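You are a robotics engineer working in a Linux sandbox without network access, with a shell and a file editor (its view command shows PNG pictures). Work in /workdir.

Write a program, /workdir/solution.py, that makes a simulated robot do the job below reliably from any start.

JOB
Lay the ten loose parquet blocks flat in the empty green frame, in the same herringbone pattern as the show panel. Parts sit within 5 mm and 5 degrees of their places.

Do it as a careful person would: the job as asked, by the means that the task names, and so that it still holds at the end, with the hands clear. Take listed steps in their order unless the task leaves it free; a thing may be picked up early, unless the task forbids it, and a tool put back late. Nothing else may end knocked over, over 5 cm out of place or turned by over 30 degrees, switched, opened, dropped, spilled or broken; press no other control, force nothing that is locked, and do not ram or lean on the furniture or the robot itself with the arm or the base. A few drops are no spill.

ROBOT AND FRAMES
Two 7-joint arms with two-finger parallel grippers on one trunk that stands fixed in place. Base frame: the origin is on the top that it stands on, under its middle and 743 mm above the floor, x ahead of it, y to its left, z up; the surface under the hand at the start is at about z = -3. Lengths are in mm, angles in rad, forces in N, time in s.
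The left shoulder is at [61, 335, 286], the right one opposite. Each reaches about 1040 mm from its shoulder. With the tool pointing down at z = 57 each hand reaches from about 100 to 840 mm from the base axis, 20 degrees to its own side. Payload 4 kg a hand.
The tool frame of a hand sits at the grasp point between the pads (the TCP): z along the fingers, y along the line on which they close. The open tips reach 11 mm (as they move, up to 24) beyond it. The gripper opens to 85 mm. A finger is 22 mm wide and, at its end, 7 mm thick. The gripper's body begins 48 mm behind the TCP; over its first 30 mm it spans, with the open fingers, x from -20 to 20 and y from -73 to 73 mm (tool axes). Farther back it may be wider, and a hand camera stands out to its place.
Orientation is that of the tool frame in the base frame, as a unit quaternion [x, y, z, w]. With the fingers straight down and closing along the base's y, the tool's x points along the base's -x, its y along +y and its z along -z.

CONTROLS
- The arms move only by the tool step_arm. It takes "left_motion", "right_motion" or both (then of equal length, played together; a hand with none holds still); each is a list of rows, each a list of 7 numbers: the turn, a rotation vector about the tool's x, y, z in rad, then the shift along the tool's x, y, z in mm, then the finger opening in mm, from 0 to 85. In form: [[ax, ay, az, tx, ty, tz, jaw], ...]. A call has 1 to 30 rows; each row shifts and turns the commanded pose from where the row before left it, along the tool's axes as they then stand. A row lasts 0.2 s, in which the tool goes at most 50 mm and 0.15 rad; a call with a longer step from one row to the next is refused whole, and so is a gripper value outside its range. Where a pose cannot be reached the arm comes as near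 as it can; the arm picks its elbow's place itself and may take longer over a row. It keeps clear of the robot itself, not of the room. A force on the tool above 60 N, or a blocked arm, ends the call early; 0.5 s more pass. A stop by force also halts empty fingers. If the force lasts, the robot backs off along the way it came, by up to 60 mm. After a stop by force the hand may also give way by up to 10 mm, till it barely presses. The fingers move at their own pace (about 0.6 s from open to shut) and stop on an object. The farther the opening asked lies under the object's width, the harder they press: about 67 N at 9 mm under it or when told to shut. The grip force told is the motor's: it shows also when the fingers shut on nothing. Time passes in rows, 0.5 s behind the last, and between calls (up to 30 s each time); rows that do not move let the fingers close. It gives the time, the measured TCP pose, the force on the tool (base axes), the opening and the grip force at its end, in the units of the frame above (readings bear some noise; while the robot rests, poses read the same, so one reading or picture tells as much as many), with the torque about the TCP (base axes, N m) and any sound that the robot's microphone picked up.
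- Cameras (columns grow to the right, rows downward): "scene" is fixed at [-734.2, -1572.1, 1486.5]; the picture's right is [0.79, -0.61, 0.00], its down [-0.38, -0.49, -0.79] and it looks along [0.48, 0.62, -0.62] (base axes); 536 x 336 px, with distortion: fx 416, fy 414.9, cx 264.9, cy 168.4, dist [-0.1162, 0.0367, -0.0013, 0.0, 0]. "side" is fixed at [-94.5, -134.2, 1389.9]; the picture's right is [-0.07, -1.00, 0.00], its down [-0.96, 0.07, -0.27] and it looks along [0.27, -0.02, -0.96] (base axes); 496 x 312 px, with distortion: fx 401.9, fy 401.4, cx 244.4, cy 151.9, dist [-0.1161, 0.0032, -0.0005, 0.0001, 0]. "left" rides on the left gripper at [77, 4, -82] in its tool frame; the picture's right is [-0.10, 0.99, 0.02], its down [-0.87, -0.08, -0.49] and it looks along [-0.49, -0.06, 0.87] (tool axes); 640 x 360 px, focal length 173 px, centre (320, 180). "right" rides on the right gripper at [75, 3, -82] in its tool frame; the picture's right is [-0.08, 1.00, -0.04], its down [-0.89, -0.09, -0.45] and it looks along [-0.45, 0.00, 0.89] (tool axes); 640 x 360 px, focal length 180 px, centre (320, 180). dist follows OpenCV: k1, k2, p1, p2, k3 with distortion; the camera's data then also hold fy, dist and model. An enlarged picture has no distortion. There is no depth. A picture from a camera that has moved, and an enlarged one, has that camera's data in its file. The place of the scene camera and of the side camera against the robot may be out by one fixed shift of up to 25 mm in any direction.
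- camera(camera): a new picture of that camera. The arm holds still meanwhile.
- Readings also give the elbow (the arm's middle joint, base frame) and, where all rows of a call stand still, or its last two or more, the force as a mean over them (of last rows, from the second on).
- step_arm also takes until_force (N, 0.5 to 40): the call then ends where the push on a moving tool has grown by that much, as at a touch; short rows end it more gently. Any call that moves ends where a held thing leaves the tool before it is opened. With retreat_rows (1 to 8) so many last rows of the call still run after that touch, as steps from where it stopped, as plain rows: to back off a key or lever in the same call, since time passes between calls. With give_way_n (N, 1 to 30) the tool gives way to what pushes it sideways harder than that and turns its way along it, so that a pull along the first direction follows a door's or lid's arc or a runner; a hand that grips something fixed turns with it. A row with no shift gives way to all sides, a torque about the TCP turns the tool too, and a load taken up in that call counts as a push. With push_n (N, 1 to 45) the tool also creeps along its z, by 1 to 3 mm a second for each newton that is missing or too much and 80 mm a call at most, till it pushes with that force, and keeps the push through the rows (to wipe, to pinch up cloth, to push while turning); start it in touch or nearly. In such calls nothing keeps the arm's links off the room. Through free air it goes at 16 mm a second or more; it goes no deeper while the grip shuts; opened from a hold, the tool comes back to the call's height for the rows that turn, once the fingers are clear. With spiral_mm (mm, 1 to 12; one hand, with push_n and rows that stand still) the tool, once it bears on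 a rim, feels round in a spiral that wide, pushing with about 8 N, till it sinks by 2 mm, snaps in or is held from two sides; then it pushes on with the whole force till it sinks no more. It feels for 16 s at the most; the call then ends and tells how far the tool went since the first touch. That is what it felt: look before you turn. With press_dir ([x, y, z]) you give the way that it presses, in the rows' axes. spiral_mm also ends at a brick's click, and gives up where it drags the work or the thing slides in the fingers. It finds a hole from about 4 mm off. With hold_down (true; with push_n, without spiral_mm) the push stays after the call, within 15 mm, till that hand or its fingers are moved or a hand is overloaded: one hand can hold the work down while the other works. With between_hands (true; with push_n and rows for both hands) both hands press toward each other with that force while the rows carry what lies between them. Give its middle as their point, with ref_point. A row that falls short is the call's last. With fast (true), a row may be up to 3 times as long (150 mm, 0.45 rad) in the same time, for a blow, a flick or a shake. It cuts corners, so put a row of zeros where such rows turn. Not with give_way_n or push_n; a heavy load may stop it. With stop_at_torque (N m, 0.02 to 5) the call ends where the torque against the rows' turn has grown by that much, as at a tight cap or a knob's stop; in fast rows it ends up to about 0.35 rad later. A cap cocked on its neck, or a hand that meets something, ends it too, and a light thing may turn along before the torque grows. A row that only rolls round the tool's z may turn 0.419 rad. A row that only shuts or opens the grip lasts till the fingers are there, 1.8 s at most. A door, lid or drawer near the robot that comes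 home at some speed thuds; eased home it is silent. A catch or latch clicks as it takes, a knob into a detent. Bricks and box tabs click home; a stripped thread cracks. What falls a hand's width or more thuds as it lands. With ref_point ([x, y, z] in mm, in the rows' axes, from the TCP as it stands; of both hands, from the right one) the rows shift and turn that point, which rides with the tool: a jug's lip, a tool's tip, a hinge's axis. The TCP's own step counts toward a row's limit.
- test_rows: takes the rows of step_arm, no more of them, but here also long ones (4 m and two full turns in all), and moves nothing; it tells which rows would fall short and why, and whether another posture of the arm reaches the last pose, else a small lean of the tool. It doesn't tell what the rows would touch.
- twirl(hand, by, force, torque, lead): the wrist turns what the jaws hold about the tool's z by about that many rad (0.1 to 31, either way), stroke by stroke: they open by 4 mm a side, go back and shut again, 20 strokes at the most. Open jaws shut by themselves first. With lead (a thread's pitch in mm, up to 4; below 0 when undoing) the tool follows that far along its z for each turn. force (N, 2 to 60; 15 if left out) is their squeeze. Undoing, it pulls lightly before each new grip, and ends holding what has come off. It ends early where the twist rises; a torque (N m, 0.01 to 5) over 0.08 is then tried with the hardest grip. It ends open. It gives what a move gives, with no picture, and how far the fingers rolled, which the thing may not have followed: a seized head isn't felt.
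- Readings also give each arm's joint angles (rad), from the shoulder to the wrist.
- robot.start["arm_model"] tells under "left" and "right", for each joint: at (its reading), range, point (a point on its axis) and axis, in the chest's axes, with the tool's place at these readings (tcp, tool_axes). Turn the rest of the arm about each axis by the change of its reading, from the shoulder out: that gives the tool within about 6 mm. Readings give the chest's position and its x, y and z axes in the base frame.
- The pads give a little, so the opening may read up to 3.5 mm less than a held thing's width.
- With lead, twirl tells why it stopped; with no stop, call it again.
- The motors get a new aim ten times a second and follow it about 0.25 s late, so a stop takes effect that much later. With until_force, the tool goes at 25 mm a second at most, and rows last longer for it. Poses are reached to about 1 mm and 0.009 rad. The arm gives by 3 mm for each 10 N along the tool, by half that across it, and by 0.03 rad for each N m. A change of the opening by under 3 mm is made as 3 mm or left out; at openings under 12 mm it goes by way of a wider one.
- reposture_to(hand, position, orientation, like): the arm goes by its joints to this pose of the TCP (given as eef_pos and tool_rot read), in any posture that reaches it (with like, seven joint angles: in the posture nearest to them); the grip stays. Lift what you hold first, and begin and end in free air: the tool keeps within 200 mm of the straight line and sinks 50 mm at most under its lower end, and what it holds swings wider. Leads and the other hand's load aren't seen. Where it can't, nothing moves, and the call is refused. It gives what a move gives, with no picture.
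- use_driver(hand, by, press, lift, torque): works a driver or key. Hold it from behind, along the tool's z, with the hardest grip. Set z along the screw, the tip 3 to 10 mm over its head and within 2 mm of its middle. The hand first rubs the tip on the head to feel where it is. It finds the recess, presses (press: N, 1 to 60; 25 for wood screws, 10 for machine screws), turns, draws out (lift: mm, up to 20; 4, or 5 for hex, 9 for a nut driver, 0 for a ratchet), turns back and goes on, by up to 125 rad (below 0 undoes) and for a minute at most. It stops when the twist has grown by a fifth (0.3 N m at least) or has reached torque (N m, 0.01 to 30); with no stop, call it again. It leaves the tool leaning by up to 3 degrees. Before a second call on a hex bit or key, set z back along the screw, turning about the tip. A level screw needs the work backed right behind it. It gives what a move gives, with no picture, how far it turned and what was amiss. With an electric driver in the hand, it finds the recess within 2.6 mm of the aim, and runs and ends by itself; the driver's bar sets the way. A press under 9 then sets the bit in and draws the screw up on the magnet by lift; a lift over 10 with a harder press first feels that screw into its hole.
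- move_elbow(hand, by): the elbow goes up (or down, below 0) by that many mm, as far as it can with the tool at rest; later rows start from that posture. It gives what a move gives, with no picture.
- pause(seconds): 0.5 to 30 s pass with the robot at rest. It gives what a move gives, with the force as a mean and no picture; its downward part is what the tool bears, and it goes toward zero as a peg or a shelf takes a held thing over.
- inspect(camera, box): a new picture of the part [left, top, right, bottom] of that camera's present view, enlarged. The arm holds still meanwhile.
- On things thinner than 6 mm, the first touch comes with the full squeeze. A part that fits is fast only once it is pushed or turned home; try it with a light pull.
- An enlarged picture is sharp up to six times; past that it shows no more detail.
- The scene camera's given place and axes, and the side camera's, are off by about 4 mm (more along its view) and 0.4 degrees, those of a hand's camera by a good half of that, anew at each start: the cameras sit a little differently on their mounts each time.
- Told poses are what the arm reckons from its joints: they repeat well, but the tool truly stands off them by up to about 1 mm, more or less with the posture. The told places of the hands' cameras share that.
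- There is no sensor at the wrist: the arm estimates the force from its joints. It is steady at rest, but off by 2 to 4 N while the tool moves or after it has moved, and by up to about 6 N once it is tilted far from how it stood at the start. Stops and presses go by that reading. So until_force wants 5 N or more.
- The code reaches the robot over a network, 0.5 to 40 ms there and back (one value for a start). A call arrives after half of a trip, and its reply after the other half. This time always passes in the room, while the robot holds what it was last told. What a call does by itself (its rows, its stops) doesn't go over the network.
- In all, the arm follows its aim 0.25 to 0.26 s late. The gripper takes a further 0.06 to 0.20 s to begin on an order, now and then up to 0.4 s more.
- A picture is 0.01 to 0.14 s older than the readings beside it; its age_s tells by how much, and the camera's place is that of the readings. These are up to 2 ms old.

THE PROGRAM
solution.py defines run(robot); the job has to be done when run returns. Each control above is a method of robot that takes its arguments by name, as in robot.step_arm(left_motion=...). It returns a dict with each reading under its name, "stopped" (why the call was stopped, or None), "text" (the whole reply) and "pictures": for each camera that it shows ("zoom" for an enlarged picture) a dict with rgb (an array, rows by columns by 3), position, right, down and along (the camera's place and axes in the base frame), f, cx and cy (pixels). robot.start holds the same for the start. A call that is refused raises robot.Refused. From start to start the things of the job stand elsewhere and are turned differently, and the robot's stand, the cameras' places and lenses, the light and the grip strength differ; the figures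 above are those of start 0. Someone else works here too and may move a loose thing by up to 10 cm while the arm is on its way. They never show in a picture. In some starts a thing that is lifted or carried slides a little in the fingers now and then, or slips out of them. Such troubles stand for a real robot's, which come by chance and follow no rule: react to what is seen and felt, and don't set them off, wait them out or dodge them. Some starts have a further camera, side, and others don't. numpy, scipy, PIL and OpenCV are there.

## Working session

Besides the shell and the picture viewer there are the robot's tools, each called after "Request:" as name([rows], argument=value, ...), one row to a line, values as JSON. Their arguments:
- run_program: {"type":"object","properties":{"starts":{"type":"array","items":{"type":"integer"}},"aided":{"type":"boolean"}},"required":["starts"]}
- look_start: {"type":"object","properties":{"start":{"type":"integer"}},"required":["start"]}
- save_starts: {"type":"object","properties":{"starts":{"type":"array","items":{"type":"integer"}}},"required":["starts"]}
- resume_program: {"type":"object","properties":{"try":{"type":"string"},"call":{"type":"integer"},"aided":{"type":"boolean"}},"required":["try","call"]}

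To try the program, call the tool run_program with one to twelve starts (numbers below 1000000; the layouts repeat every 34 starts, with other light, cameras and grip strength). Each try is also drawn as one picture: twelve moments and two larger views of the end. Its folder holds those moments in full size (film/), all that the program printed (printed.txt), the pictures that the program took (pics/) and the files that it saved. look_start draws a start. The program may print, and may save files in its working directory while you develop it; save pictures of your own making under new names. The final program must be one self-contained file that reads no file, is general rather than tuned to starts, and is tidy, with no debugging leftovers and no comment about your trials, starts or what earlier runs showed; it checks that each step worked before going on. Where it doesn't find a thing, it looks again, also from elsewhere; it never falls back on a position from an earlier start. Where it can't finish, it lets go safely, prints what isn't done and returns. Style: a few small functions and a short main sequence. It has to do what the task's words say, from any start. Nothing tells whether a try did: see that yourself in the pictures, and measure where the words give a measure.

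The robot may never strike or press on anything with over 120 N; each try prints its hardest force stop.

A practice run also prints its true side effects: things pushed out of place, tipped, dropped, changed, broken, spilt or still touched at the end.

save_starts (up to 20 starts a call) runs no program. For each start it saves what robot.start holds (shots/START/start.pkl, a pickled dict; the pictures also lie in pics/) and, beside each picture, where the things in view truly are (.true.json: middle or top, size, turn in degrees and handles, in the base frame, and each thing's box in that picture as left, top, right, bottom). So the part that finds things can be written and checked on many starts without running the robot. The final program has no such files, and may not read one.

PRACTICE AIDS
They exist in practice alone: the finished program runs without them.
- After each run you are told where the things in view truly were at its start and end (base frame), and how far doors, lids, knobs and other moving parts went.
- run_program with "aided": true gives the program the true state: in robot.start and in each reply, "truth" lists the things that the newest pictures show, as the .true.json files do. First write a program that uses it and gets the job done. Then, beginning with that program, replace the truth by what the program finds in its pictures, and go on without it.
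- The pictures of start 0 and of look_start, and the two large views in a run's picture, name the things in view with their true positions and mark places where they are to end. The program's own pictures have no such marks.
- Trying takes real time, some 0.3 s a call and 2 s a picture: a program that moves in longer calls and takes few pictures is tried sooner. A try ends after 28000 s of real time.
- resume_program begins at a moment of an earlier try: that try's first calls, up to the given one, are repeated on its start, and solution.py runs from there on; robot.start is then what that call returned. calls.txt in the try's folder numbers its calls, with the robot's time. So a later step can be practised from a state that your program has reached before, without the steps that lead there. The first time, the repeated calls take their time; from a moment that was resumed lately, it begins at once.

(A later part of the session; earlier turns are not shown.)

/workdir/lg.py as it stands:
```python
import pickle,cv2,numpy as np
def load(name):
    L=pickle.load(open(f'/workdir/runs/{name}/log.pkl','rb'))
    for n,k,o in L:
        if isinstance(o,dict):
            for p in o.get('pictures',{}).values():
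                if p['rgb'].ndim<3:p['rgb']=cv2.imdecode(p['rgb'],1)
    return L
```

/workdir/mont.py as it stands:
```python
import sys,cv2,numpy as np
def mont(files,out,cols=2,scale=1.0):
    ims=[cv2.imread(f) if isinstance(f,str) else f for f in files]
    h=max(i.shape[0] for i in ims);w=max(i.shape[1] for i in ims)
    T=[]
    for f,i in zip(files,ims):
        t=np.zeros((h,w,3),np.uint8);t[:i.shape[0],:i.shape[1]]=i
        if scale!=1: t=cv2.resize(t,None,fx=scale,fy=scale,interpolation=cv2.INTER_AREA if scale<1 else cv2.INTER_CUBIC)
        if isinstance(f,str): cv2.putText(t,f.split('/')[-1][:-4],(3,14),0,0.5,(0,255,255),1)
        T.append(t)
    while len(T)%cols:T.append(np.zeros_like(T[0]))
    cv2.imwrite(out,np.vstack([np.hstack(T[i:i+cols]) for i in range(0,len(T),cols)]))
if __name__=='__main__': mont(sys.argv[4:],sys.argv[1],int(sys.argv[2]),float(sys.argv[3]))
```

```bash
cd /workdir && cat src/c_arm.py src/d_site.py
```

```text
# ---------------------------------------------------------------- the arms

DOWN = np.diag([-1.0, 1.0, -1.0, 1.0])
TIP_RADIUS = 3.5


def fingertips(opening):
    """The middles of the four rounded corners at the fingers' ends, in the tool frame."""
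    side = opening / 2 + TIP_RADIUS
    return lattice((-7.5, 7.5), (-side, side), [tip_reach(opening) - TIP_RADIUS])


def tip_height(tools, opening):
    """Height of the fingers' lowest point."""
    return moved(tools, fingertips(opening))[..., 2].min(-1) - TIP_RADIUS


class Arm:
    """One arm: its kinematics, its shape and its commands."""

    def __init__(self, robot, name):
        self.robot, self.name, self.reading = robot, name, robot.start
        model = robot.start["arm_model"][name]
        chest = np.array(robot.start["chest position"])
        self.limits = np.array(model["range"]).T + [[0.05], [-0.05]]
        self.limits[0, 3] = 0.25
        self.pivots, self.axes = chest + model["point"], np.array(model["axis"])
        self.tool = pose(chest + model["tcp"], Rotation.from_matrix(np.transpose(model["tool_axes"])).as_rotvec())
        self.tool, self.pivots, self.axes = self.forward(-np.array(model["at"]))
        self.shoulder = self.pivots[1]
        self.aim, self.jaw, self.mount_error, self.held = self.pose, min(self.opening, 85.0), np.eye(4), None
        self.camera = inv(self.pose) @ camera_pose(robot.start["pictures"][name])

    @property
    def pose(self):
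        turn = Rotation.from_quat(self.reading[self.name + "_tool_rot"])
        return pose(self.reading[self.name + "_eef_pos"], turn.as_rotvec())

    @property
    def joints(self):
        return np.array(self.reading[self.name + "_joint angles"])

    @property
    def opening(self):
        return self.reading[self.name + "_opening"]

    def forward(self, joints):
        """Tool pose, joint pivots and joint axes for one posture or a stack of them."""
        chain, pivots, axes = pose(np.zeros(joints.shape[:-1] + (3,))), [], []
        for k, (pivot, axis) in enumerate(zip(self.pivots, self.axes)):
            pivots.append(chain[..., :3, :3] @ pivot + chain[..., :3, 3])
            axes.append(chain[..., :3, :3] @ axis)
            chain = chain @ pose(pivot, joints[..., k, None] * axis) @ pose(-pivot)
        return chain @ self.tool, np.stack(pivots, -2), np.stack(axes, -2)

    def postures(self, tools, swing):
        """Elbow-up postures for these tool poses with the third joint at swing, and which of them exist."""
        wrists = (tools @ inv(self.tool) @ np.append(self.pivots[5], 1))[:, :3]
        heading = np.arctan2(*(wrists - self.shoulder).T[1::-1])
        joints = np.zeros((len(tools), 7))
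        joints[:, 0], joints[:, 1], joints[:, 2], joints[:, 3] = heading * np.sign(self.axes[0, 2]), 0.6, swing, 1.6
        free = [0, 1, 3]
        for _ in range(9):
            _, pivots, axes = self.forward(joints)
            slopes = np.cross(axes[:, free], pivots[:, 5:6] - pivots[:, free])
            step = np.linalg.solve(slopes @ slopes.transpose(0, 2, 1) + 50 * np.eye(3),
                                   slopes @ (wrists - pivots[:, 5])[..., None])[..., 0]
            joints[:, free] += step / np.maximum(1, 2 * np.abs(step).max(1, keepdims=True))
        straight, pivots, _ = self.forward(joints)
        turn = self.tool @ inv(straight) @ tools @ inv(self.tool)
        twist = np.arctan(turn[:, 1, 2] / (turn[:, 0, 2] + 1e-12))
        turn = level(yaw=-twist) @ turn
        joints[:, 4] = twist * np.sign(self.axes[4, 2])
        joints[:, 5] = np.arctan2(turn[:, 0, 2], turn[:, 2, 2])
        joints[:, 6] = np.arctan2(turn[:, 1, 0], turn[:, 1, 1]) * np.sign(self.axes[6, 2])
        within = ((joints > self.limits[0]) & (joints < self.limits[1])).all(1)
        return joints, within & (norm(wrists - pivots[:, 5], axis=1) < 1)

    def hand_balls(self, opening):
        """The hand as balls (x, y, z, radius) in the tool frame."""
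        gap, tip = opening / 2, tip_reach(opening)
        one_side = np.vstack([lattice((-7.5, 0, 7.5), [gap + 3.5], (tip - 3.5, tip - 13, tip - 23), [4.5]),
                              [(0, gap + 10, tip - 44, 20), (0, gap / 2 + 36, -44, 25), (0, 42, -70, 30),
                               (52, 28, -158, 32)]])
        camera = (self.camera @ (0, 0, -12, 1))[:3]
        middle = [(*camera, 29), (0, 0, -75, 30), (0, 0, -112, 46), (0, 0, -165, 52), (0, 0, -215, 54),
                  (0, 0, -265, 58)]
        return np.vstack([one_side, one_side * (1, -1, 1, 1), middle])

    def balls(self, joints, opening, held):
        """Centres and radii of balls that fill the arm, the hand and what it holds, for a stack of postures."""
        tools, pivots, _ = self.forward(joints)
        hand = self.hand_balls(opening)
        if held:
            rims = np.vstack([outline(held.half, z, 8)[0] for z in (-held.half[2], held.half[2])])
            hand = np.vstack([hand, np.c_[moved(held.pose, rims), np.zeros(len(rims))]])
        links = [pivots[:, 3] + share * (pivots[:, end] - pivots[:, 3])
                 for end, shares in ((1, (0.2, 0.4, 0.6)), (5, (0, 0.2, 0.4, 0.6, 0.8, 1))) for share in shares]
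        centres = np.concatenate([moved(tools, hand[:, :3]), np.stack(links, 1)], 1)
        return centres, np.r_[hand[:, 3], np.full(len(links), 60)]

    def rods(self):
        """Upper arm, forearm and hand as they stand now."""
        tool, pivots, _ = self.forward(self.joints)
        return [Rod(pivots[1], pivots[3], 56), Rod(pivots[3], pivots[5], 56), Rod(pivots[5], tool[:3, 3], 85)]

    def base(self):
        """The column that the arm stands on, and its foot plate."""
        x, y = self.pivots[0, :2]
        return [Rod((x, y, 0), (x, y, self.shoulder[2]), 50), Box(level(x, y, 0), np.array([50, 50, 6]))]

    def rows(self, target, stride=35.0, twist=0.14):
        """Rows of step_arm that take the tool straight to this pose."""
        change = inv(self.aim) @ target
        turn, shift = rotvec_of(change), change[:3, 3]
        count = min(int(max(norm(shift) / stride, norm(turn) / twist)) + 1, 30)
        rows = [np.r_[turn / count, shift @ pose(rotvec=turn * k / count)[:3, :3] / count, self.jaw]
                for k in range(count)]
        return {self.name + "_motion": np.round(rows, 6).tolist()}

    def command(self, control, target, **arguments):
        """Run one control and tell whether it ran to its end."""
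        try:
            self.reading = control(**arguments)
        except self.robot.Refused as refusal:
            raise Setback(f"the {self.name} arm refused: {refusal}") from refusal
        arrived = not self.reading["stopped"]
        self.aim = target if arrived else self.pose
        if self.held and self.opening < self.jaw + 5:
            self.held = None
            raise Setback(f"a block slipped out of the {self.name} hand")
        return arrived

    def can_reach(self, target):
        return "every row is in reach" in self.robot.test_rows(**self.rows(target))["text"]

    def move(self, target, **pace):
        if not self.command(self.robot.step_arm, target, **self.rows(target, **pace)):
            raise Setback(f"the {self.name} arm was stopped: {self.reading['stopped']}")

    def feel(self, target, force=6.0, stride=1.5):
        """Move slowly toward the target and tell whether something was touched on the way."""
        way = (target - self.aim)[:3, 3]
        if self.command(self.robot.step_arm, target, **self.rows(target, stride), until_force=force):
            return False
        self.aim = pose(way * ((self.pose - target)[:3, 3] @ way) / (way @ way)) @ target
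        return True

    def rise(self, height):
        self.move(level(z=height) @ self.aim)

    def set_jaw(self, opening):
        self.jaw = float(opening)
        self.move(self.aim)

    def take_posture(self, joints):
        tool = self.forward(joints)[0]
        if not self.command(self.robot.reposture_to, tool, hand=self.name, position=tool[:3, 3].tolist(),
                            orientation=Rotation.from_matrix(tool[:3, :3]).as_quat().tolist(), like=joints.tolist()):
            raise Setback(f"the {self.name} arm was stopped: {self.reading['stopped']}")

    def lift_camera(self, height):
        """Correct the camera's seat, so that what it sees now comes out higher by this much."""
        camera = self.pose @ self.camera
        self.mount_error = inv(camera) @ level(z=height) @ camera @ self.mount_error

    def look(self):
        return View(self.robot.camera(camera=self.name)["pictures"][self.name], self)

    def look_closer(self, view, box):
        """An enlarged view of a box that the present view shows."""
        size = np.array(view.clear.shape[::-1])
        pixels = np.clip(view.project(box.points()), 0, size)
        extent = size * np.clip(((np.ptp(pixels, axis=0) + 24) / size).max(), 1 / 6, 1)
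        corner = np.clip((pixels.min(0) + pixels.max(0) - extent) / 2, 0, size - extent)
        reply = self.robot.inspect(camera=self.name, box=np.r_[corner, corner + extent].round().tolist())
        return View(reply["pictures"]["zoom"], self)


# ---------------------------------------------------------------- what is known of the room

UNSEEN_HEIGHT, CLUTTER_HEIGHT = 310.0, 140.0
POST = [Rod((0, 0, 0), (0, 0, 45), 50), Box(level(-26, 0, 96), np.array([96, 26, 14])),
        Rod((-2, 0, 105), (-258, 0, 905), 22)]


class Site:
    """The arms, the table and the things on it."""

    def __init__(self, robot):
        self.arms = [Arm(robot, name) for name in ("left", "right")]
        self.frame, self.scale = level(), 1.0
        self.panel, self.pattern, self.slots, self.laid, self.loose = [], [], [], [], []
        self.plan = self.bare = self.free = self.from_tall = self.from_edge = self.unexplained = None
        self.failures, self.doubts = [], []
        self.surveyed = self.height_felt = False

    @property
    def table(self):
        return self.frame[2, 3]

    @property
    def width(self):
        return (PITCH - JOINT) * self.scale

    @property
    def open_slots(self):
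        return self.slots[len(self.laid):]

    def missing(self):
        """The kinds of the blocks that are still needed, but not known to lie anywhere."""
        return Counter(slot.kind for slot in self.open_slots) - Counter(block.kind for block in self.loose)

    def on_table(self, block):
        return block.bounds()[1][2] < self.table + THICKNESS * self.scale + 6

    def flat_on_table(self, placed):
        return level(*placed[:2, 3], self.table + THICKNESS * self.scale / 2, yaw_of(placed))

    def frame_part(self, x, y, half, height):
        return Box(self.frame @ pose(np.multiply((x, y, height / 2), self.scale)),
                   np.multiply((*half, height / 2), self.scale))

    def frame_box(self):
        return self.frame_part(0, 0, RIM_OUTER, RIM_HEIGHT)

    def blocks(self):
        return self.loose + [slot.carried_by(self.frame) for slot in self.laid]

    def low_things(self):
        (x, y), wall = (RIM_OUTER + RIM_INNER) / 2, (RIM_OUTER - RIM_INNER)[0] / 2
        parts = [self.frame_part(0, 0, RIM_OUTER, FLOOR_HEIGHT)]
        for side in (-1, 1):
            parts += [self.frame_part(side * x, 0, (wall, RIM_OUTER[1]), RIM_HEIGHT),
                      self.frame_part(0, side * y, (RIM_OUTER[0], wall), RIM_HEIGHT)]
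        return parts + self.blocks()

    def robot_parts(self, arm):
        """The parts of the robot that stand still while this arm moves."""
        return POST + [part for each in self.arms for part in each.base() + (each.rods() if each is not arm else [])]

    def clearances(self, arm, joints, opening, held):
        """For each posture, the room to low things, to tall things, and to what may stand where no table is seen."""
        centres, radii = arm.balls(joints, opening, held)
        height = centres[..., 2] - self.table
        tall = np.min([thing.distance(centres) for thing in self.panel + self.robot_parts(arm)], 0)
        if self.plan is None:
            low = unknown = height - UNSEEN_HEIGHT
        else:
            low = np.min([height] + [thing.distance(centres) for thing in self.low_things()], 0)
            unknown = np.minimum(self.plan.lookup(self.from_edge, centres),
                                 np.maximum(self.plan.lookup(self.from_tall, centres), height - CLUTTER_HEIGHT))
        return (np.stack([low, tall, unknown], 1) - radii).min(2)

    def study(self, arm):
        """A view from where the hand stands, sorted by material and without the robot."""
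        view = arm.look()
        for part in self.robot_parts(arm) + arm.rods()[:2]:
            view.cover(part.points(8))
        view.sort_pixels()
        return view

    def read_panel(self, views):
        foot, size = find_panel(views, self.frame)
        if (inv(self.frame) @ foot)[1, 3] < 0:
            self.frame = self.frame @ level(yaw=np.pi)
        self.panel, self.pattern = panel_boxes(foot, size), read_pattern(views, panel_face(foot, size), size)
        self.slots = packed(laying_order(self.pattern), self.scale)

    def track_frame(self, views):
        """Measure the frame anew. Returns its pose with the height at which these views see it."""
        box = self.frame_box()
        seen, agreement = fit_box(views, box, (4, 4, 1.5, 0.001, 0.001, 0.02))
        if agreement < 0.45:
            raise Setback("the frame is not where it was")
        change = inv(box.pose) @ seen
        self.frame = self.frame @ level(*change[:2, 3], 0, yaw_of(change))
        return seen @ level(z=-box.half[2])

    def find_frame_again(self, views):
        found = best_trial(lambda x: ring_score(views, self.frame @ level(*x.T), np.full(len(x), self.scale)),
                           np.zeros(4), (130, 130, 0, 0.8), 20000)[0]
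        self.frame = self.frame @ level(*found)
        self.track_frame(views)

    def map_table(self, views):
        """Find the blocks that lie flat on the table, its free parts, its edges and what remains unexplained."""
        plan = self.plan = Plan(views, (350, 0), 1000, 3, self.table, self.table + THICKNESS * self.scale)
        standing = self.panel + POST[:2] + [part for arm in self.arms for part in arm.base()]
        known = np.any([plan.inside(thing.points(), 10) for thing in standing + [self.frame_box()]], 0)
        self.bare = plan.table if self.bare is None else self.bare | plan.table
        self.from_edge = plan.signed_depth(plan.inside(plan.points[plan.thick(self.bare, 30) | known]))
        fits = [(block, *fit_box(views, block, (4, 4, 0.1, 1e-4, 1e-4, 0.1), (9, 5)))
                for block in plan.blocks(self.from_edge > 0, self.scale)]
        for block, seen, agreement in sorted(fits, key=lambda fit: -fit[2]):
            block.pose = self.flat_on_table(seen)
            room = min(thing.distance(block.points(5)).min() for thing in self.low_things())
            if agreement > 0.75 and room > -4.5 and block.kind in self.missing():
                self.loose.append(block)
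        known |= np.any([plan.inside(block.points(), 10) for block in self.loose], 0)
        self.free = plan.depth(~plan.thick(~plan.table & ~known, 12))
        self.from_tall = plan.signed_depth(~plan.thick(~self.bare & ~known, 30))
        wood = plan.solid & ~plan.thick(plan.solid, 40)
        self.unexplained = ndimage.gaussian_filter((self.free == 0) * (self.from_edge > 25) * (1.0 + 3 * wood), 5)

    def find_strays(self, views, spot):
        """Check the blocks about this spot in close views, and seek the missing ones there."""
        self.loose = [block for block in self.loose if norm(block.centre[:2] - spot) > 110
                      or fit_box(views, block, LYING_FLAT, (5, 2))[1] > 0.75]
        while self.missing():
            relief = np.max([np.where(self.plan.inside(thing.points()), thing.bounds()[1][2], self.table)
                             for thing in self.low_things() + self.panel[:1]], 0)
            guesses = [Block(level(*spot), block_half(cells, self.scale)[axes], cells, oak)
                       for cells, oak in self.missing() for axes in ([0, 1, 2], [0, 2, 1])]
            fits = [(block, *find_stray(views, block, partial(self.plan.lookup, relief), self.blocks()))
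                    for block in guesses]
            block, block.pose, agreement = max(fits, key=lambda fit: fit[2])
            print("DEV stray", spot, len(views), [round(fit[2], 2) for fit in fits], block.kind, block.on_edge, block.centre, block.pose[2, :2])
            if agreement < 0.65:
                break
            if self.on_table(block):
                block.pose = self.flat_on_table(block.pose)
            slot = self.open_slots[0]
            if block.kind == slot.kind and slot.carried_by(self.frame).distance(block.points()).max() < 6:
                self.laid.append(slot)
            else:
                self.loose.append(block)


def laying_order(pieces):
    """The pieces in such an order that each one can be pushed toward the first corner against those before it."""
    def rests_on(piece, other):
        reach = sum(np.array((cells, 1) if oak else (1, cells)) for _, _, cells, oak in (piece, other)) / 2
        return other is not piece and (np.abs(np.subtract(piece[:2], other[:2]) - 0.25) < reach).all()

    order, left = [], list(pieces)
    while left:
        order.append(min(left, key=lambda piece: (sum(rests_on(piece, other) for other in left), sum(piece[:2]))))
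        left.remove(order[-1])
    return order


def packed(pieces, scale):
    """The pieces' slots in the frame, each pushed up against the rim or the ones before it."""
    slots = []
    for column, row, cells, oak in pieces:
        centre = np.multiply((column * PITCH, row * PITCH, FLOOR_HEIGHT + THICKNESS / 2), scale)
        slot = Block(level(*centre, 0 if oak else np.pi / 2), block_half(cells, scale), cells, oak)
        (low, high), stop = slot.bounds(), -RIM_INNER * scale
        for other_low, other_high in (other.bounds() for other in slots):
            overlap = np.minimum(high, other_high) - np.maximum(low, other_low)
            stop = np.where(overlap[1::-1] > PITCH / 2, np.maximum(stop, other_high[:2]), stop)
        slots.append(slot.carried_by(level(*stop - low[:2])))
    return slots
```

```bash
cd /workdir && cat src/e_plan.py src/z_dev.py
```

```text
# ---------------------------------------------------------------- planning

HOVER, FINGER_PLAY, GRIP_HEIGHT, NARROW = 58.0, 15.0, 13.5, 24.0
WANTED_ROOM, NEEDED_ROOM = np.array([12.0, 25.0, 15.0]), np.array([1.5, 10.0, -200.0])
ROOM_COSTS, RELAY_COST = np.array([0.3, 0.2, 0.04]), 8.0
PARKED = (0.2, -0.05, 0.0, 0.9, 0.0, 1.9)
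HALF_TURNS = level(yaw=(0, np.pi))


def waypoints(arm, start, goal):
    """Postures that a route may pass: the direct way at several heights, and upright ones all about."""
    direct = np.linspace(start, goal, 5)
    lifted = (level(z=(0, 40, 120, 220, 330))[:, None] @ arm.forward(direct)[0]).reshape(-1, 4, 4)
    above, exist = arm.postures(lifted, np.tile(direct[:, 2], 5))
    headings, radii = RANDOM.uniform(-2.4, 2.4, 120), RANDOM.uniform(250, 700, 120)
    spots = level(*arm.shoulder[:2], RANDOM.choice((110, 110, 250, 400), 120), headings) @ level(radii) @ DOWN
    about = arm.postures(spots, 0.0)[0]
    about[:, 6] = np.clip(RANDOM.choice(direct[:, 6], 120) + RANDOM.normal(0, 0.5, 120), *arm.limits[:, 6])
    return np.vstack([above[exist], about[((about >= arm.limits[0]) & (about <= arm.limits[1])).all(1)]])


def route(site, arm, goal, wanted):
    """Postures that lead to the goal with this much room to everything, or None."""
    ends = np.array([arm.joints, goal])
    room_at_ends = site.clearances(arm, ends, arm.opening, arm.held)

    def clear(joints):
        away = np.abs(joints[:, None] - ends).max(2, keepdims=True)
        asked = np.minimum(wanted, (room_at_ends + away * (50, 30, 0)).min(1)) - (1, 1, 10)
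        return (site.clearances(arm, joints, arm.opening, arm.held) >= asked).all(1)

    nodes = waypoints(arm, *ends)
    nodes = np.vstack([ends, nodes[clear(nodes)]])
    spans = np.abs(nodes[:, None] - nodes).max(2)
    costs = spans + 0.4 + bool(arm.held) * arm.forward(nodes)[0][:, 2, 3] / 100
    checked = set()
    for _ in range(150):
        path, onward = [0], dijkstra(costs, indices=1, return_predecessors=True)[1]
        while path[-1] not in (1, -9999):
            path.append(onward[path[-1]])
        if path[-1] != 1:
            break
        for a, b in set(zip(path, path[1:])) - checked:
            if not all(clear(np.linspace(nodes[a], nodes[b], int(spans[a, b] / step) + 3)).all()
                       for step in (0.2, 0.025)):
                costs[a, b] = costs[b, a] = np.inf
                break
            checked.add((a, b))
        else:
            return nodes[path]
    return None


def travel(site, arm, goal):
    """Take the arm to this posture, with the other one parked."""
    for other in site.arms:
        if other is not arm and other.pose[2, 3] < 550:
            follow_route(site, other, np.r_[PARKED, np.clip(other.joints[6], -2.1, 2.1)])
    follow_route(site, arm, goal)


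def follow_route(site, arm, goal):
    for wanted in (WANTED_ROOM, (WANTED_ROOM + NEEDED_ROOM) / 2):
        path = route(site, arm, goal, wanted)
        if path is not None:
            for start, end in zip(path, path[1:]):
                for joints in np.linspace(start, end, int(np.abs(end - start)[:6].max() / 1.1) + 2)[1:]:
                    arm.take_posture(joints)
            return
    raise Setback(f"no clear way was found for the {arm.name} arm")


def rate(site, arm, tools, opening, held=None):
    """How awkward it is to come down to each tool pose (infinite if it can't be done), and the posture above it."""
    best, hovers = np.full(len(tools), np.inf), np.zeros((len(tools), 7))
    for swing in (0.0, -0.5, 0.5):
        (low, low_exists), (high, high_exists) = (arm.postures(level(z=z) @ tools, swing) for z in (0, HOVER))
        open_ = np.flatnonzero(low_exists & high_exists & (np.abs(high - low).max(1) < 0.7) & (best > 3))
        if not len(open_):
            continue
        way = np.linspace(low[open_], high[open_], 3)
        room = np.min([site.clearances(arm, joints, opening, held) for joints in way], 0)
        slack = np.minimum(way - arm.limits[0], arm.limits[1] - way).min(0)
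        cost = np.maximum(WANTED_ROOM - room, 0) @ ROOM_COSTS + 5 * np.maximum(0.2 - slack, 0).sum(1) + abs(swing)
        better = (room >= NEEDED_ROOM).all(1) & (cost < best[open_])
        best[open_[better]], hovers[open_[better]] = cost[better], high[open_[better]]
    for failed_arm, failed in site.failures:
        there = norm((tools - failed)[:, :3, 3], axis=1) < 45
        alike = (failed_arm is arm) & (norm(rotvec_of(inv(failed) @ tools), axis=1) < 0.15)
        best += there * (1.5 + 6 * alike)
    return best, hovers


def viewpoints(site, spot):
    """An arm and its postures for looking at a spot of the table from all sides."""
    yaw, x, y = lattice(np.arange(12) * np.pi / 6, *[(0, -0.35, 0.35)] * 2).T
    tools = level(*spot, site.table) @ pose(rotvec=np.c_[x, y, 0 * x]) @ level(z=105, yaw=yaw) @ DOWN
    options = []
    for arm in site.arms:
        costs, hovers = rate(site, arm, tools, arm.opening)
        costs = (costs + 3 * np.hypot(x, y)).reshape(4, -1)
        postures = hovers.reshape(4, -1, 7)[range(4), costs.argmin(1)][costs.min(1) < 7]
        options.append((np.minimum(costs.min(1), 12).sum(), arm, postures[np.argsort(postures[:, 6])]))
    return min(options, key=lambda option: option[0])[1:]


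def grips_on(site, block):
    """Tool poses in a block's own frame from which the fingers take it by its upper part, and their costs."""
    turns = np.arange(0, 6, np.pi / 2 if block.cells == 1 else np.pi)
    shifts = np.unique(np.array([-12, 0, 12]) * (block.cells - 1))
    turn, lean, tilt, shift = lattice(turns, np.linspace(-0.72, 0.72, 9), np.linspace(-0.2, 0.2, 5), shifts).T
    turned = level(yaw=turn) @ pose(rotvec=np.outer(tilt, (1, 0, 0))) @ pose(rotvec=np.outer(lean, (0, 1, 0))) @ DOWN
    tips = moved(turned, fingertips(site.width)).reshape(-1, 2, 2, 3).mean(2)
    weights = np.exp(-tips[..., 2:] / 5)
    x, y, _ = ((tips * weights).sum(1) / weights.sum(1)).T
    height = GRIP_HEIGHT * site.scale - np.abs(tilt) * site.width - block.half[2]
    grips = level(shift - x, -y, height - tip_height(turned, site.width)) @ turned
    return grips, 3 * np.abs(lean) + 4 * lean ** 2 + 25 * np.abs(tilt) + np.abs(shift) / 15


def laying_costs(site, arm, slot, grips):
    """For each grip and either way round: how awkward it is to lay a block in the slot, and the posture above it."""
    heights = tip_height(grips, site.width) + slot.half[2]
    tools = site.frame @ slot.pose @ HALF_TURNS @ (level(z=2 * slot.half[2] - heights + 6) @ grips)[:, None]
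    costs, hovers = rate(site, arm, tools.reshape(-1, 4, 4), site.width)
    unfit = (heights < 10.5 * site.scale) | (np.abs(grips[:, 2, 1]) > 0.05)
    return np.where(unfit[:, None], np.inf, costs.reshape(-1, 2)), hovers.reshape(-1, 2, 7)


def choose_pick(site, blocks, slot):
    """The easiest arm, block, grip and posture above it for filling this slot, or None."""
    grips, grip_costs = grips_on(site, slot)
    best, choice = np.inf, None
    for arm in site.arms:
        onward = np.minimum(laying_costs(site, arm, slot, grips)[0].min(1), RELAY_COST)
        for block in blocks:
            costs, hovers = rate(site, arm, block.pose @ grips, site.width + FINGER_PLAY)
            costs += grip_costs + onward + 0.1 * np.abs(hovers - arm.joints).max(1)
            if costs.min() < best and not block.on_edge:
                best, choice = costs.min(), (arm, block, grips[costs.argmin()], hovers[costs.argmin()])
    return choice


def freeing_shifts(site, block, slot):
    """Level shifts that tip a block off its edge, or take it to where it can be gripped, the best first."""
    if block.on_edge:
        shifts = np.outer((-35, 35), block.pose[:3, 1])
    else:
        turn, length = lattice(np.arange(12) * np.pi / 6 + yaw_of(block.pose), (25, 55)).T
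        shifts = (level(yaw=turn) @ level(length))[:, :3, 3]
    shifts[:, 2] = 0
    things = [thing for thing in site.low_things() + site.panel + site.robot_parts(None) if thing is not block]
    ways = block.points(7) + np.multiply.outer((0, 0.3, 0.6, 1), shifts)[:, :, None]
    room = np.min([thing.distance(ways) for thing in things] + [site.plan.lookup(site.from_edge, ways)], 0)
    overlap = np.maximum(-room - 2, 0).sum(2)
    grips, grip_costs = grips_on(site, slot)
    tools = (pose(shifts)[:, None] @ block.pose @ grips[np.argsort(grip_costs)[:20]]).reshape(-1, 4, 4)
    costs = np.min([rate(site, arm, tools, site.width + FINGER_PLAY)[0].reshape(-1, 20) for arm in site.arms], (0, 2))
    return list(shifts[np.argsort(np.minimum(costs, 20) + overlap.max(0) + RANDOM.uniform(0, 1, len(shifts)))])


def choose_stroke(site, block, slot):
    """The arm, the tool pose level with the block's top, the shift and the posture above it for shoving a block."""
    shifts = freeing_shifts(site, block, slot)
    homeward = (site.frame @ slot.pose - block.pose)[:3, 3] * (1, 1, 0)
    if slot is site.open_slots[0] and norm(homeward) < 25 and not block.on_edge and len(site.failures) < 3:
        shifts.insert(0, homeward * (1 + 2 / norm(homeward)))
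    turn, lean = lattice(np.arange(12) * np.pi / 6, (0, -0.3, 0.3, -0.6, 0.6)).T
    hands = level(yaw=turn) @ pose(rotvec=np.outer(lean, (0, 1, 0))) @ level(z=tip_reach(NARROW)) @ DOWN
    for shift in shifts:
        run_up = shift * block.on_edge * 1.1
        tools = pose((block.pose @ level(z=block.half[2]))[:3, 3] - run_up) @ hands
        options = []
        for arm in site.arms:
            (costs, hovers), (end_costs, _) = (rate(site, arm, pose(way + (0, 0, 16)) @ tools, NARROW)
                                               for way in (0 * shift, shift + run_up))
            costs += end_costs + 4 * np.abs(lean)
            options.append((costs.min(), arm, tools[costs.argmin()], shift + run_up, hovers[costs.argmin()]))
        cost, *choice = min(options, key=lambda option: option[0])
        if np.isfinite(cost):
            return choice
    raise Setback("a block is out of reach")


def free_spots(site, block):
    """Poses on the table where this block can lie with room all round."""
    x, y, yaw = lattice(range(100, 700, 30), range(-600, 601, 30), np.arange(12) * np.pi / 6).T
    spots = level(x, y, site.table + block.half[2], yaw)
    points = moved(spots, lattice(np.linspace(-1, 1, 7), (-1, 0, 1), [-1]) * block.half)
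    things = site.low_things() + site.panel + POST
    room = np.min([site.plan.lookup(site.free, points)] + [thing.distance(points) for thing in things], (0, 2))
    return RANDOM.permutation(spots[room > 25])[:500]


def choose_spot(site, arm, slot):
    """A free spot for the held block from where it is easy to take to the slot, and the posture above it."""
    spots = free_spots(site, slot)
    costs, hovers = rate(site, arm, level(z=12) @ spots @ inv(arm.held.pose), site.width + FINGER_PLAY, arm.held)
    spots, hovers, costs = (values[np.isfinite(costs)] for values in (spots, hovers, costs))
    if not len(spots):
        raise Setback("there is no free spot within reach")
    grips, grip_costs = grips_on(site, slot)
    onward = np.full(len(spots), 30.0)
    for taker in site.arms:
        laying = laying_costs(site, taker, slot, grips)[0].min(1) + grip_costs
        for k in np.argsort(laying)[:2]:
            onward = np.minimum(onward, laying[k] + rate(site, taker, spots @ grips[k], site.width + FINGER_PLAY)[0])
    best = np.argmin(costs + onward + 0.3 * np.abs(hovers - arm.joints).max(1))
    return spots[best], hovers[best]




import pickle, copy, time as _time
DROP = 0.5
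class _Rec:
    def __init__(s, robot):
        s.r = robot; s.start = robot.start; s.Refused = robot.Refused; s.log = [('start', {}, robot.start)]
        s.rng = np.random.default_rng(int(robot.start['pictures']['left']['rgb'].sum())); s.dropped = set()
    def drop(s, kw):
        site = _sites[0]; arm = site.arms[kw['hand'] == 'right']; n = len(site.laid)
        if not arm.held or n in s.dropped or s.rng.random() > DROP: return
        q = np.linspace(arm.joints, kw['like'], 21)[1:]; tools = arm.forward(q)[0]
        near = np.flatnonzero(site.frame_box().distance(tools[:, :3, 3] * (1, 1, 0) + (0, 0, 10)) < 45)
        if not len(near): return
        k = s.rng.choice(near); s.dropped.add(n); j = arm.jaw; tilt = s.rng.normal(0, .07, 2).clip(-.1, .1).tolist()
        s.r.reposture_to(hand=arm.name, position=tools[k, :3, 3].tolist(), orientation=Rotation.from_matrix(tools[k, :3, :3]).as_quat().tolist(), like=q[k].tolist())
        print('DEV drop', tools[k, :3, 3])
        return s.r.step_arm(**{arm.name + '_motion': [tilt + [0, 0, 0, -5, j], [0] * 6 + [75], [0] * 6 + [75], [0] * 6 + [j]]})
    def __getattr__(s, name):
        def call(**kw):
            try: out = name == 'reposture_to' and s.drop(kw) or getattr(s.r, name)(**kw)
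            except s.r.Refused as e:
                s.log.append((name, kw, str(e))); raise
            if name == 'camera':
                S = _sites[0]; B = lambda bs: [tuple(vars(b).values()) for b in bs if b]
                out['state'] = copy.deepcopy(dict(frame=S.frame, scale=S.scale, mounts=[a.mount_error for a in S.arms], held=[B([a.held]) for a in S.arms],
                                    panel=B(S.panel), slots=B(S.slots), laid=len(S.laid), loose=B(S.loose)))
            s.log.append((name, kw, out)); return out
        return call
_run, _lines, _sites, _init = run, [], [], Site.__init__
Site.__init__ = lambda s, r: (_init(s, r), _sites.append(s))[0]
def run(robot):
    global print
    rec = _Rec(robot); real = print
    np.set_printoptions(precision=2, suppress=True, linewidth=200, legacy='1.25')
    def print(*a): _lines.append(f'[{len(rec.log)-1}] ' + ' '.join(str(x) for x in a))
    try: _run(rec)
    except Exception:
        import traceback; print(traceback.format_exc()); real('CRASH')
    finally:
        print('cpu', round(_time.process_time()))
        for n, k, o in rec.log:
            if isinstance(o, dict):
                for p in o.get('pictures', {}).values(): p['rgb'] = cv2.imencode('.png', p['rgb'])[1]
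        pickle.dump(rec.log, open('log.pkl', 'wb')); open('out.txt', 'w').write('\n'.join(_lines) + '\n')
```

```bash
cd /workdir && cat src/f_work.py; cat sm.sh; cat dv.py; cat ed.py
```

```text
# ---------------------------------------------------------------- the work

LOOKOUTS = ((340, 170, 400), (340, 200, 400), (330, 400, 420), (480, 100, 370), (220, 80, 400))


def look_around(site, attempt):
    """Views all round from above the table. Yields each one while the hand still stands there."""
    x, y, z = LOOKOUTS[attempt % len(LOOKOUTS)]
    for arm in sorted(site.arms, key=lambda arm: arm.pose[2, 3]):
        joints = arm.postures(level([x], np.copysign(y, arm.shoulder[1]), z) @ DOWN, 0.0)[0][0]
        joints[6] = np.copysign(2.1, arm.joints[6])
        travel(site, arm, joints)
        arm.set_jaw(85)
        yield site.study(arm)
        for _ in range(2):
            arm.move(arm.aim @ level(yaw=-joints[6] * np.sign(arm.axes[6, 2])), twist=0.4)
            yield site.study(arm)


def look_at(site, spot):
    """Close views of a spot."""
    arm, postures = viewpoints(site, spot)
    for joints in postures:
        travel(site, arm, joints)
        yield site.study(arm)


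def without_panel(site, views):
    for view, box in product(views, site.panel):
        view.cover(box.points(9))
    return views


def get_bearings(site, attempt):
    """Find the frame and the panel. The first time, also calibrate the cameras and read the pattern."""
    views, closer = [], []
    for view in look_around(site, attempt):
        views.append(view)
        if not site.slots:
            site.frame, site.scale = find_frame(views)
            closer.append(view.arm.look_closer(view, site.frame_box()))
    if site.slots:
        site.find_frame_again(views)
        site.panel = panel_boxes(*find_panel(views, site.frame))
    else:
        for pictures in (views, closer):
            site.frame, site.scale = calibrate(pictures, site.arms, site.frame, site.scale)
        site.read_panel(views)
    return views


def find_blocks(site, views):
    """Map the table. Look closely where something went wrong, and wherever a missing block may be."""
    site.loose, visited = [], []
    for _ in range(8):
        site.map_table(without_panel(site, views))
        spots = site.doubts[::-1]
        if site.missing():
            ranks = np.argsort(-site.unexplained, axis=None)[:(site.unexplained > 0.4).sum()]
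            spots += list(site.plan.points.reshape(-1, 3)[ranks, :2])
        spot = next((spot for spot in spots if all(norm(spot - other) > 80 for other in visited)), None)
        print("DEV loose", len(site.loose), "laid", len(site.laid), dict(site.missing()), spot)
        if spot is None:
            break
        visited.append(spot)
        close = without_panel(site, list(look_at(site, spot)))
        views += close
        if len(close) > 1:
            site.find_strays(close, spot)


def feel_height(site):
    """Touch the frame's floor, to tie the heights that the cameras see to the fingertips."""
    x, y, yaw = lattice((-70, 0, 70), (-30, 0, 30), np.arange(4) * np.pi / 2).T
    floor = FLOOR_HEIGHT * site.scale
    tools = site.frame @ level(x, y, floor + tip_reach(site.width) + 14, yaw) @ DOWN
    rated = [(arm, *rate(site, arm, tools, site.width)) for arm in site.arms]
    arm, costs, hovers = min(rated, key=lambda option: option[1].min() + option[0].pose[2, 3] / 1000)
    best = np.argmin(costs + np.hypot(x, y) / 100)
    if np.isinf(costs[best]):
        raise Setback("the frame is out of reach")
    travel(site, arm, hovers[best])
    arm.set_jaw(site.width)
    arm.move(tools[best])
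    if not arm.feel(level(z=-26) @ tools[best], force=7):
        raise Setback("the floor of the frame was not felt")
    error = level(z=tip_height(arm.pose, site.width) - site.table - floor)
    print("DEV height error", error[2, 3])
    site.frame = error @ site.frame
    site.loose, site.panel = ([box.carried_by(error) for box in boxes] for boxes in (site.loose, site.panel))
    for each in site.arms:
        each.lift_camera(error[2, 3])
    site.height_felt = True
    arm.rise(HOVER)


def measure_held(arm, view):
    """Find how the block sits between the pads, also if it has slid. Tells whether it was made out."""
    about = arm.pose @ pose(arm.held.centre)
    rest, best = pose(-arm.held.centre) @ arm.held.pose, 0.55
    for slide in lattice((0, -6, 6, -12, 12), [0], (0, 4), [0], (0, -0.12, 0.12, -0.25, 0.25), [0]):
        x, agreement = fit_edges([view], arm.held, lambda x, _: about @ nudge(slide + x) @ rest,
                                 (3, 0.7, 2, 0.006, 0.04, 0.006), (4, 2, 1))
        if agreement > best + 0.05:
            print("DEV held", (slide + x)[:3], (slide + x)[3:] * 57.3, round(agreement, 2), slide.any())
            best, arm.held.pose = agreement, inv(arm.pose) @ about @ nudge(slide + x) @ rest
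        if best > 0.72:
            break
    view.cover(arm.held.carried_by(arm.pose).points())
    return best > 0.55


def between_pads(block):
    """The block, given in the tool frame, as it comes to sit when the pads close on it."""
    axis = max((sign * block.pose[:3, k] for sign in (-1, 1) for k in range(3)), key=lambda axis: axis[1])
    return block.carried_by(pose(block.centre * (1, 0, 1), np.cross(axis, (0, 1, 0))) @ pose(-block.centre))


def sight(site, arm, block):
    """Measure the block anew from just above it."""
    view, flat = arm.look(), site.on_table(block)
    seen, agreement = fit_box([view], block, LYING_FLAT if flat else np.divide(ANY_WAY, 4), (7, 4, 2, 1))
    print("DEV pick", arm.name, block.kind, block.centre, (inv(block.pose) @ seen)[:3, 3], round(agreement, 2), arm.pose[2, :2])
    if agreement < (0.7 if flat else 0.55):
        raise Setback("a block is not where it was")
    block.pose = site.flat_on_table(seen) if flat else seen
    arm.lift_camera(0.6 * (block.pose - seen)[2, 3])
    return view


def pick(site, arm, block, grip, hover):
    site.failures.append((arm, block.pose @ grip))
    arm.set_jaw(site.width + FINGER_PLAY)
    travel(site, arm, hover)
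    view = sight(site, arm, block)
    tool, above = block.pose @ level(z=(0, 22)) @ grip
    if block.cells == 1 and grain_runs_across(arm.look_closer(view, block), block):
        block.pose = block.pose @ level(yaw=np.pi / 2)
    if not arm.can_reach(tool):
        raise Setback("a block is out of reach")
    for target in (above, tool):
        if arm.feel(target, force=10, stride=5):
            raise Setback("the fingers met something beside a block")
        _, agreement = fit_box([arm.look()], block, LYING_FLAT, (3, 2))
        print("DEV  still", round(agreement, 2))
        if agreement < 0.55:
            raise Setback("a block is not where it was")
    arm.set_jaw(site.width - 15)
    if abs(arm.opening - site.width + 1) > 4:
        raise Setback("the fingers missed a block")
    site.failures.pop()
    site.loose.remove(block)
    arm.held = between_pads(block.carried_by(inv(arm.pose)))
    arm.rise(HOVER)
    measure_held(arm, arm.look())


def shove(site, arm, tool, shift, hover):
    """Draw a block along with the fingertips on its top, or tip it over with them beside its upper edge."""
    print("DEV shove", arm.name, tool[:3, 3], shift)
    site.failures.append((arm, tool))
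    site.surveyed = False
    arm.set_jaw(NARROW)
    travel(site, arm, hover)
    if arm.feel(level(z=18) @ tool, force=10, stride=5):
        raise Setback("the fingers met something above a block")
    if arm.feel(level(z=-10) @ tool, force=7):
        arm.rise(-2)
    arm.feel(pose(shift) @ arm.aim, force=20, stride=3)
    arm.rise(HOVER)
    site.doubts.append(arm.pose[:2, 3])


def let_go(arm):
    arm.held = None
    arm.set_jaw(min(arm.opening + 9, 85))


def set_aside(site, arm, slot):
    """Put the held block down on the table, to take it anew."""
    spot, hover = choose_spot(site, arm, slot)
    print("DEV aside", spot[:2, 3])
    site.failures.append((arm, spot @ inv(arm.held.pose)))
    travel(site, arm, hover)
    measure_held(arm, arm.look())
    tool = spot @ inv(arm.held.pose)
    arm.move(level(z=30) @ tool)
    if arm.feel(level(z=5) @ tool, force=10, stride=5) or not arm.feel(level(z=-7) @ tool):
        raise Setback("the table was not felt where a block was to be put down")
    site.failures.pop()
    site.loose.append(replace(arm.held, pose=spot))
    let_go(arm)
    arm.rise(HOVER)


def ease_in(site, arm, slot, seated):
    """Lower the held block a little off its slot, and slide it up against its neighbours.

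    Where it is the last of a line, it is slid while still above the rim, and then sunk in the middle of the gap.
    """
    def shift_to(offset, height):
        arm.feel(pose(site.frame[:3, :3] @ (*offset, height)) @ seated, force=10)
        reached = (arm.pose - seated)[:3, 3] @ site.frame[:3, :3]
        print("DEV  shift", np.array([*offset, height]), reached, bool(arm.reading["stopped"]), arm.reading[arm.name + "_force"])
        if (reached - (*np.maximum(offset, 0), height)).max() > 3:
            raise Setback("something is in the way of a block")
        return reached[:2]

    tips = moved(seated, fingertips(site.width))
    ledge = max(thing.bounds()[1][2] for thing in site.low_things() if thing.distance(tips).min() < 25)
    release = max(ledge + 1.8 - tip_height(seated, site.width), 2.5)
    play = RIM_INNER * site.scale - slot.bounds()[1][:2]
    last = play < PITCH / 2
    entry = max(release, last.any() * ((RIM_HEIGHT - FLOOR_HEIGHT) * site.scale + 3))
    offset = shift_to([min(10 + 5 * len(site.failures), 20)] * 2, entry)
    arm.aim = arm.pose
    if last.any():
        offset = shift_to(np.where(last, -2.0, 3.0), entry) + last * play / 2
        shift_to(offset, entry)
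        shift_to(offset, release)
    if not last.all():
        contact = shift_to(np.where(last, offset, -0.7), release)
        shift_to(np.where(last, offset, contact + 0.3), release)


def press_home(site, arm, slot):
    """Press on the laid block with the fingertips, and feel that it lies at the right height."""
    top = slot.carried_by(site.frame).bounds()[1][2]
    arm.rise(top + 16 - tip_height(arm.aim, arm.jaw))
    arm.set_jaw(NARROW)
    arm.feel(level(z=top - 6 - tip_height(arm.aim, arm.jaw)) @ arm.aim, force=8, stride=2.5)
    error = tip_height(arm.pose, arm.jaw) - top
    print("DEV  press", round(error, 1))
    arm.rise(HOVER / 2)
    if abs(error) > 3:
        raise Setback("a block does not lie flat in the frame")


def lay(site, arm, slot):
    """Lay the held block in the slot. Returns False if that can't be done with the present grip."""
    costs, hovers = (values[0] for values in laying_costs(site, arm, slot, inv(arm.held.pose)[None]))
    best = np.argmin(costs + 0.3 * np.abs(hovers - arm.joints).max(1))
    print("DEV lay", slot.centre, costs, "tips", (tip_height(inv(arm.held.pose), site.width) + slot.half[2]).round(1))
    if np.isinf(costs[best]):
        return False
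    site.failures.append((arm, site.frame @ slot.pose @ HALF_TURNS[best] @ inv(arm.held.pose)))
    travel(site, arm, hovers[best])
    view = arm.look()
    measured = measure_held(arm, view)
    seated = site.track_frame([view]) @ slot.pose @ HALF_TURNS[best] @ inv(arm.held.pose)
    if not (measured and arm.can_reach(seated)):
        return False
    ease_in(site, arm, slot, seated)
    let_go(arm)
    press_home(site, arm, slot)
    site.laid.append(slot)
    site.failures, site.doubts = [], []
    return True


def handle_block(site):
    """Clear away a block that lies astray, or else take the next one a step toward its slot."""
    strays = [block for block in site.loose if not site.on_table(block)]
    blocks = sorted(strays, key=lambda block: block.centre[2])[-1:]
    slot = next(slot for slot in site.open_slots if not blocks or slot.kind == blocks[0].kind)
    blocks = blocks or [block for block in site.loose if block.kind == slot.kind]
    if not blocks:
        raise Setback("no block of the kind that comes next is seen")
    choice = choose_pick(site, blocks, slot)
    if choice is None:
        shove(site, *choose_stroke(site, blocks[RANDOM.integers(len(blocks))], slot))
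        return
    pick(site, *choice)
    if strays or not lay(site, choice[0], slot):
        set_aside(site, choice[0], slot)


def lift_hands(site):
    """Raise the hands above the things on the table, without anything that they have caught by mistake."""
    height = site.table + 70 if site.slots else UNSEEN_HEIGHT + 50
    for arm in site.arms:
        if not arm.held and arm.jaw < arm.opening - 3:
            let_go(arm)
        if tip_height(arm.pose, arm.opening) < height:
            arm.rise(height - tip_height(arm.pose, arm.opening))


def survey(site, attempt):
    """Free the hands and see where everything is."""
    lift_hands(site)
    for arm in site.arms:
        if arm.held:
            set_aside(site, arm, next(slot for slot in site.open_slots if slot.kind == arm.held.kind))
    find_blocks(site, get_bearings(site, attempt))
    site.surveyed = True


def check_pattern(site, attempt):
    """See from above that the frame is full, with light and dark where the panel has them."""
    views = get_bearings(site, attempt)
    surface = site.frame @ level(z=(FLOOR_HEIGHT + THICKNESS) * site.scale)
    if read_pattern(views, surface, site.scale) != site.pattern:
        raise Setback("the pattern in the frame differs from the panel's")


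def work(site):
    """Take step after step till the pattern is laid and checked. Returns False if that leads nowhere."""
    steps, setbacks = Counter(), Counter()
    while steps[len(site.laid)] < 24:
        steps[len(site.laid)] += 1
        attempt = setbacks[len(site.laid)]
        try:
            if not site.surveyed:
                survey(site, attempt)
            elif not site.height_felt:
                feel_height(site)
            elif site.open_slots:
                handle_block(site)
            else:
                check_pattern(site, attempt)
                return True
        except Setback as setback:
            print(f"Looking again: {setback}")
            setbacks[len(site.laid)] += 1
            site.surveyed = False
            site.doubts += [arm.pose[:2, 3] for arm in site.arms if site.height_felt and arm.pose[2, 3] < 350]
    return False


def withdraw(site):
    """Let what is still held down on whatever is below it, and take the hands away."""
    for arm in site.arms:
        with suppress(Setback):
            if arm.held:
                arm.feel(level(z=site.table - arm.pose[2, 3]) @ arm.aim, force=8)
                let_go(arm)
    with suppress(Setback):
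        lift_hands(site)


def run(robot):
    site = Site(robot)
    if work(site):
        print("All ten blocks are laid as the panel shows.")
    else:
        withdraw(site)
        print(f"Not done: {len(site.laid)} of the ten blocks are laid, and the pattern is not confirmed.")
#!/bin/sh
# sm.sh RUN START : short story of a try
grep -E "Looking|Not done|All ten|cpu|Trace|Error|drop|stray|shove" runs/$1_start$2/out.txt | sed -E 's/DEV //; s/Looking again: //; s/([0-9][0-9])\.[0-9]*/\1/g; s/  +/ /g' | cut -c1-110
import time,sys,glob,pickle
exec(''.join(open(f).read() for f in sorted(glob.glob('/workdir/src/[a-y]_*.py'))))
from lg import load
from mont import mont
np.set_printoptions(precision=2,suppress=True,linewidth=200)
class R:pass
class Log:
    def __init__(s,name):
        s.L=load(name);s.r=R();s.r.start=s.L[0][2];s.site=Site(s.r);s.pics=[i for i,e in enumerate(s.L) if e[0] in('camera','inspect')]
    def seek(s,i):
        rd=[o for n,k,o in s.L[:i+1] if isinstance(o,dict) and 'left_eef_pos' in o][-1]
        for a in s.site.arms:a.reading=rd;a.aim=a.pose
    def view(s,i,study=False):
        s.seek(i);n,k,o=s.L[i];h=k['camera'];p=list(o['pictures'].values())[0];s.r.camera=lambda camera:{'pictures':{h:p}}
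        a=s.site.arms[h=='right'];v=s.site.study(a) if study else a.look();v.raw=p['rgb'];v.i=i;return v
    def truth(s,i):return s.L[i][2].get('truth',[])
    def thing(s,name,i):return [t for j in range(i+1) if isinstance(s.L[j][2],dict) for t in s.truth(j) if name in t['name']][-1]
def draw(v,b,P=None,z=1):
    P=b.pose if P is None else P
    im=cv2.resize(v.raw[...,::-1],None,fx=z,fy=z,interpolation=cv2.INTER_CUBIC)
    pts=top_edges(v,b,P)[0]
    for p in v.project(moved(P,pts)):cv2.circle(im,tuple((((p+.5)*z-.5)*16).round().astype(int)),16,(0,0,255),-1,cv2.LINE_AA,4)
    return im
import os,re
def ready(name):
    G=Log(name);S=G.site;f=f'/workdir/runs/{name}/cal.pkl'
    if not os.path.exists(f):
        V=[G.view(i,True) for i in G.pics[:12:2]];Z=[G.view(i) for i in G.pics[1:12:2]]
        S.frame,S.scale=find_frame(V)
        for W in (V,Z):S.frame,S.scale=calibrate(W,S.arms,S.frame,S.scale)
        S.read_panel(V)
        pickle.dump((S.frame,S.scale,[a.mount_error for a in S.arms],[(b.pose,b.half) for b in S.panel],[(b.pose,b.half,b.cells,b.oak) for b in S.slots]),open(f,'wb'))
    S.frame,S.scale,m,p,sl=pickle.load(open(f,'rb'));S.panel=[Box(*b) for b in p];S.slots=[Block(*b) for b in sl]
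    for a,e in zip(S.arms,m):a.mount_error=e
    return G
def tblock(t,scale):
    cells=1 if 'square' in t['name'] else 2 if 'short' in t['name'] else 3
    return Block(level(*t['centre'],np.radians(t['yaw'])),block_half(cells,scale),cells,'smoked' not in t['name'])
def near_truth(G,i,p):return min([t for t in G.truth(i) if 'block' in t['name']],key=lambda t:norm(t['centre']-p))
def restore(G,i):
    s=G.L[i][2]['state'];S=G.site;S.frame,S.scale=s['frame'],s['scale'];S.panel=[Box(*b) for b in s['panel']];S.slots=[Block(*b) for b in s['slots']]
    S.laid=S.slots[:s['laid']];S.loose=[Block(*b) for b in s['loose']]
    for a,m,h in zip(S.arms,s['mounts'],s['held']):a.mount_error=m;a.held=Block(*h[0]) if h else None
    G.seek(i);return S
import re
def sub(f,a,b):
    s=open('src/'+f).read();assert s.count(a)>=1,(f,a);open('src/'+f,'w').write(s.replace(a,b))
def fn(f,name,new):
    L=open('src/'+f).read().split('\n');i=[k for k,l in enumerate(L) if re.match(r' *(def|class) '+name+r'[(:]',l)];assert len(i)==1,(name,i);i=i[0]
    ind=len(L[i])-len(L[i].lstrip());j=i+1
    while j<len(L) and (not L[j].strip() or len(L[j])-len(L[j].lstrip())>ind):j+=1
    while not L[j-1].strip():j-=1
    new=new.strip('\n').split('\n') if new.strip() else []
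    if not new:
        while j<len(L)-1 and not L[j].strip():j+=1
    open('src/'+f,'w').write('\n'.join(L[:i]+new+L[j:]))
```

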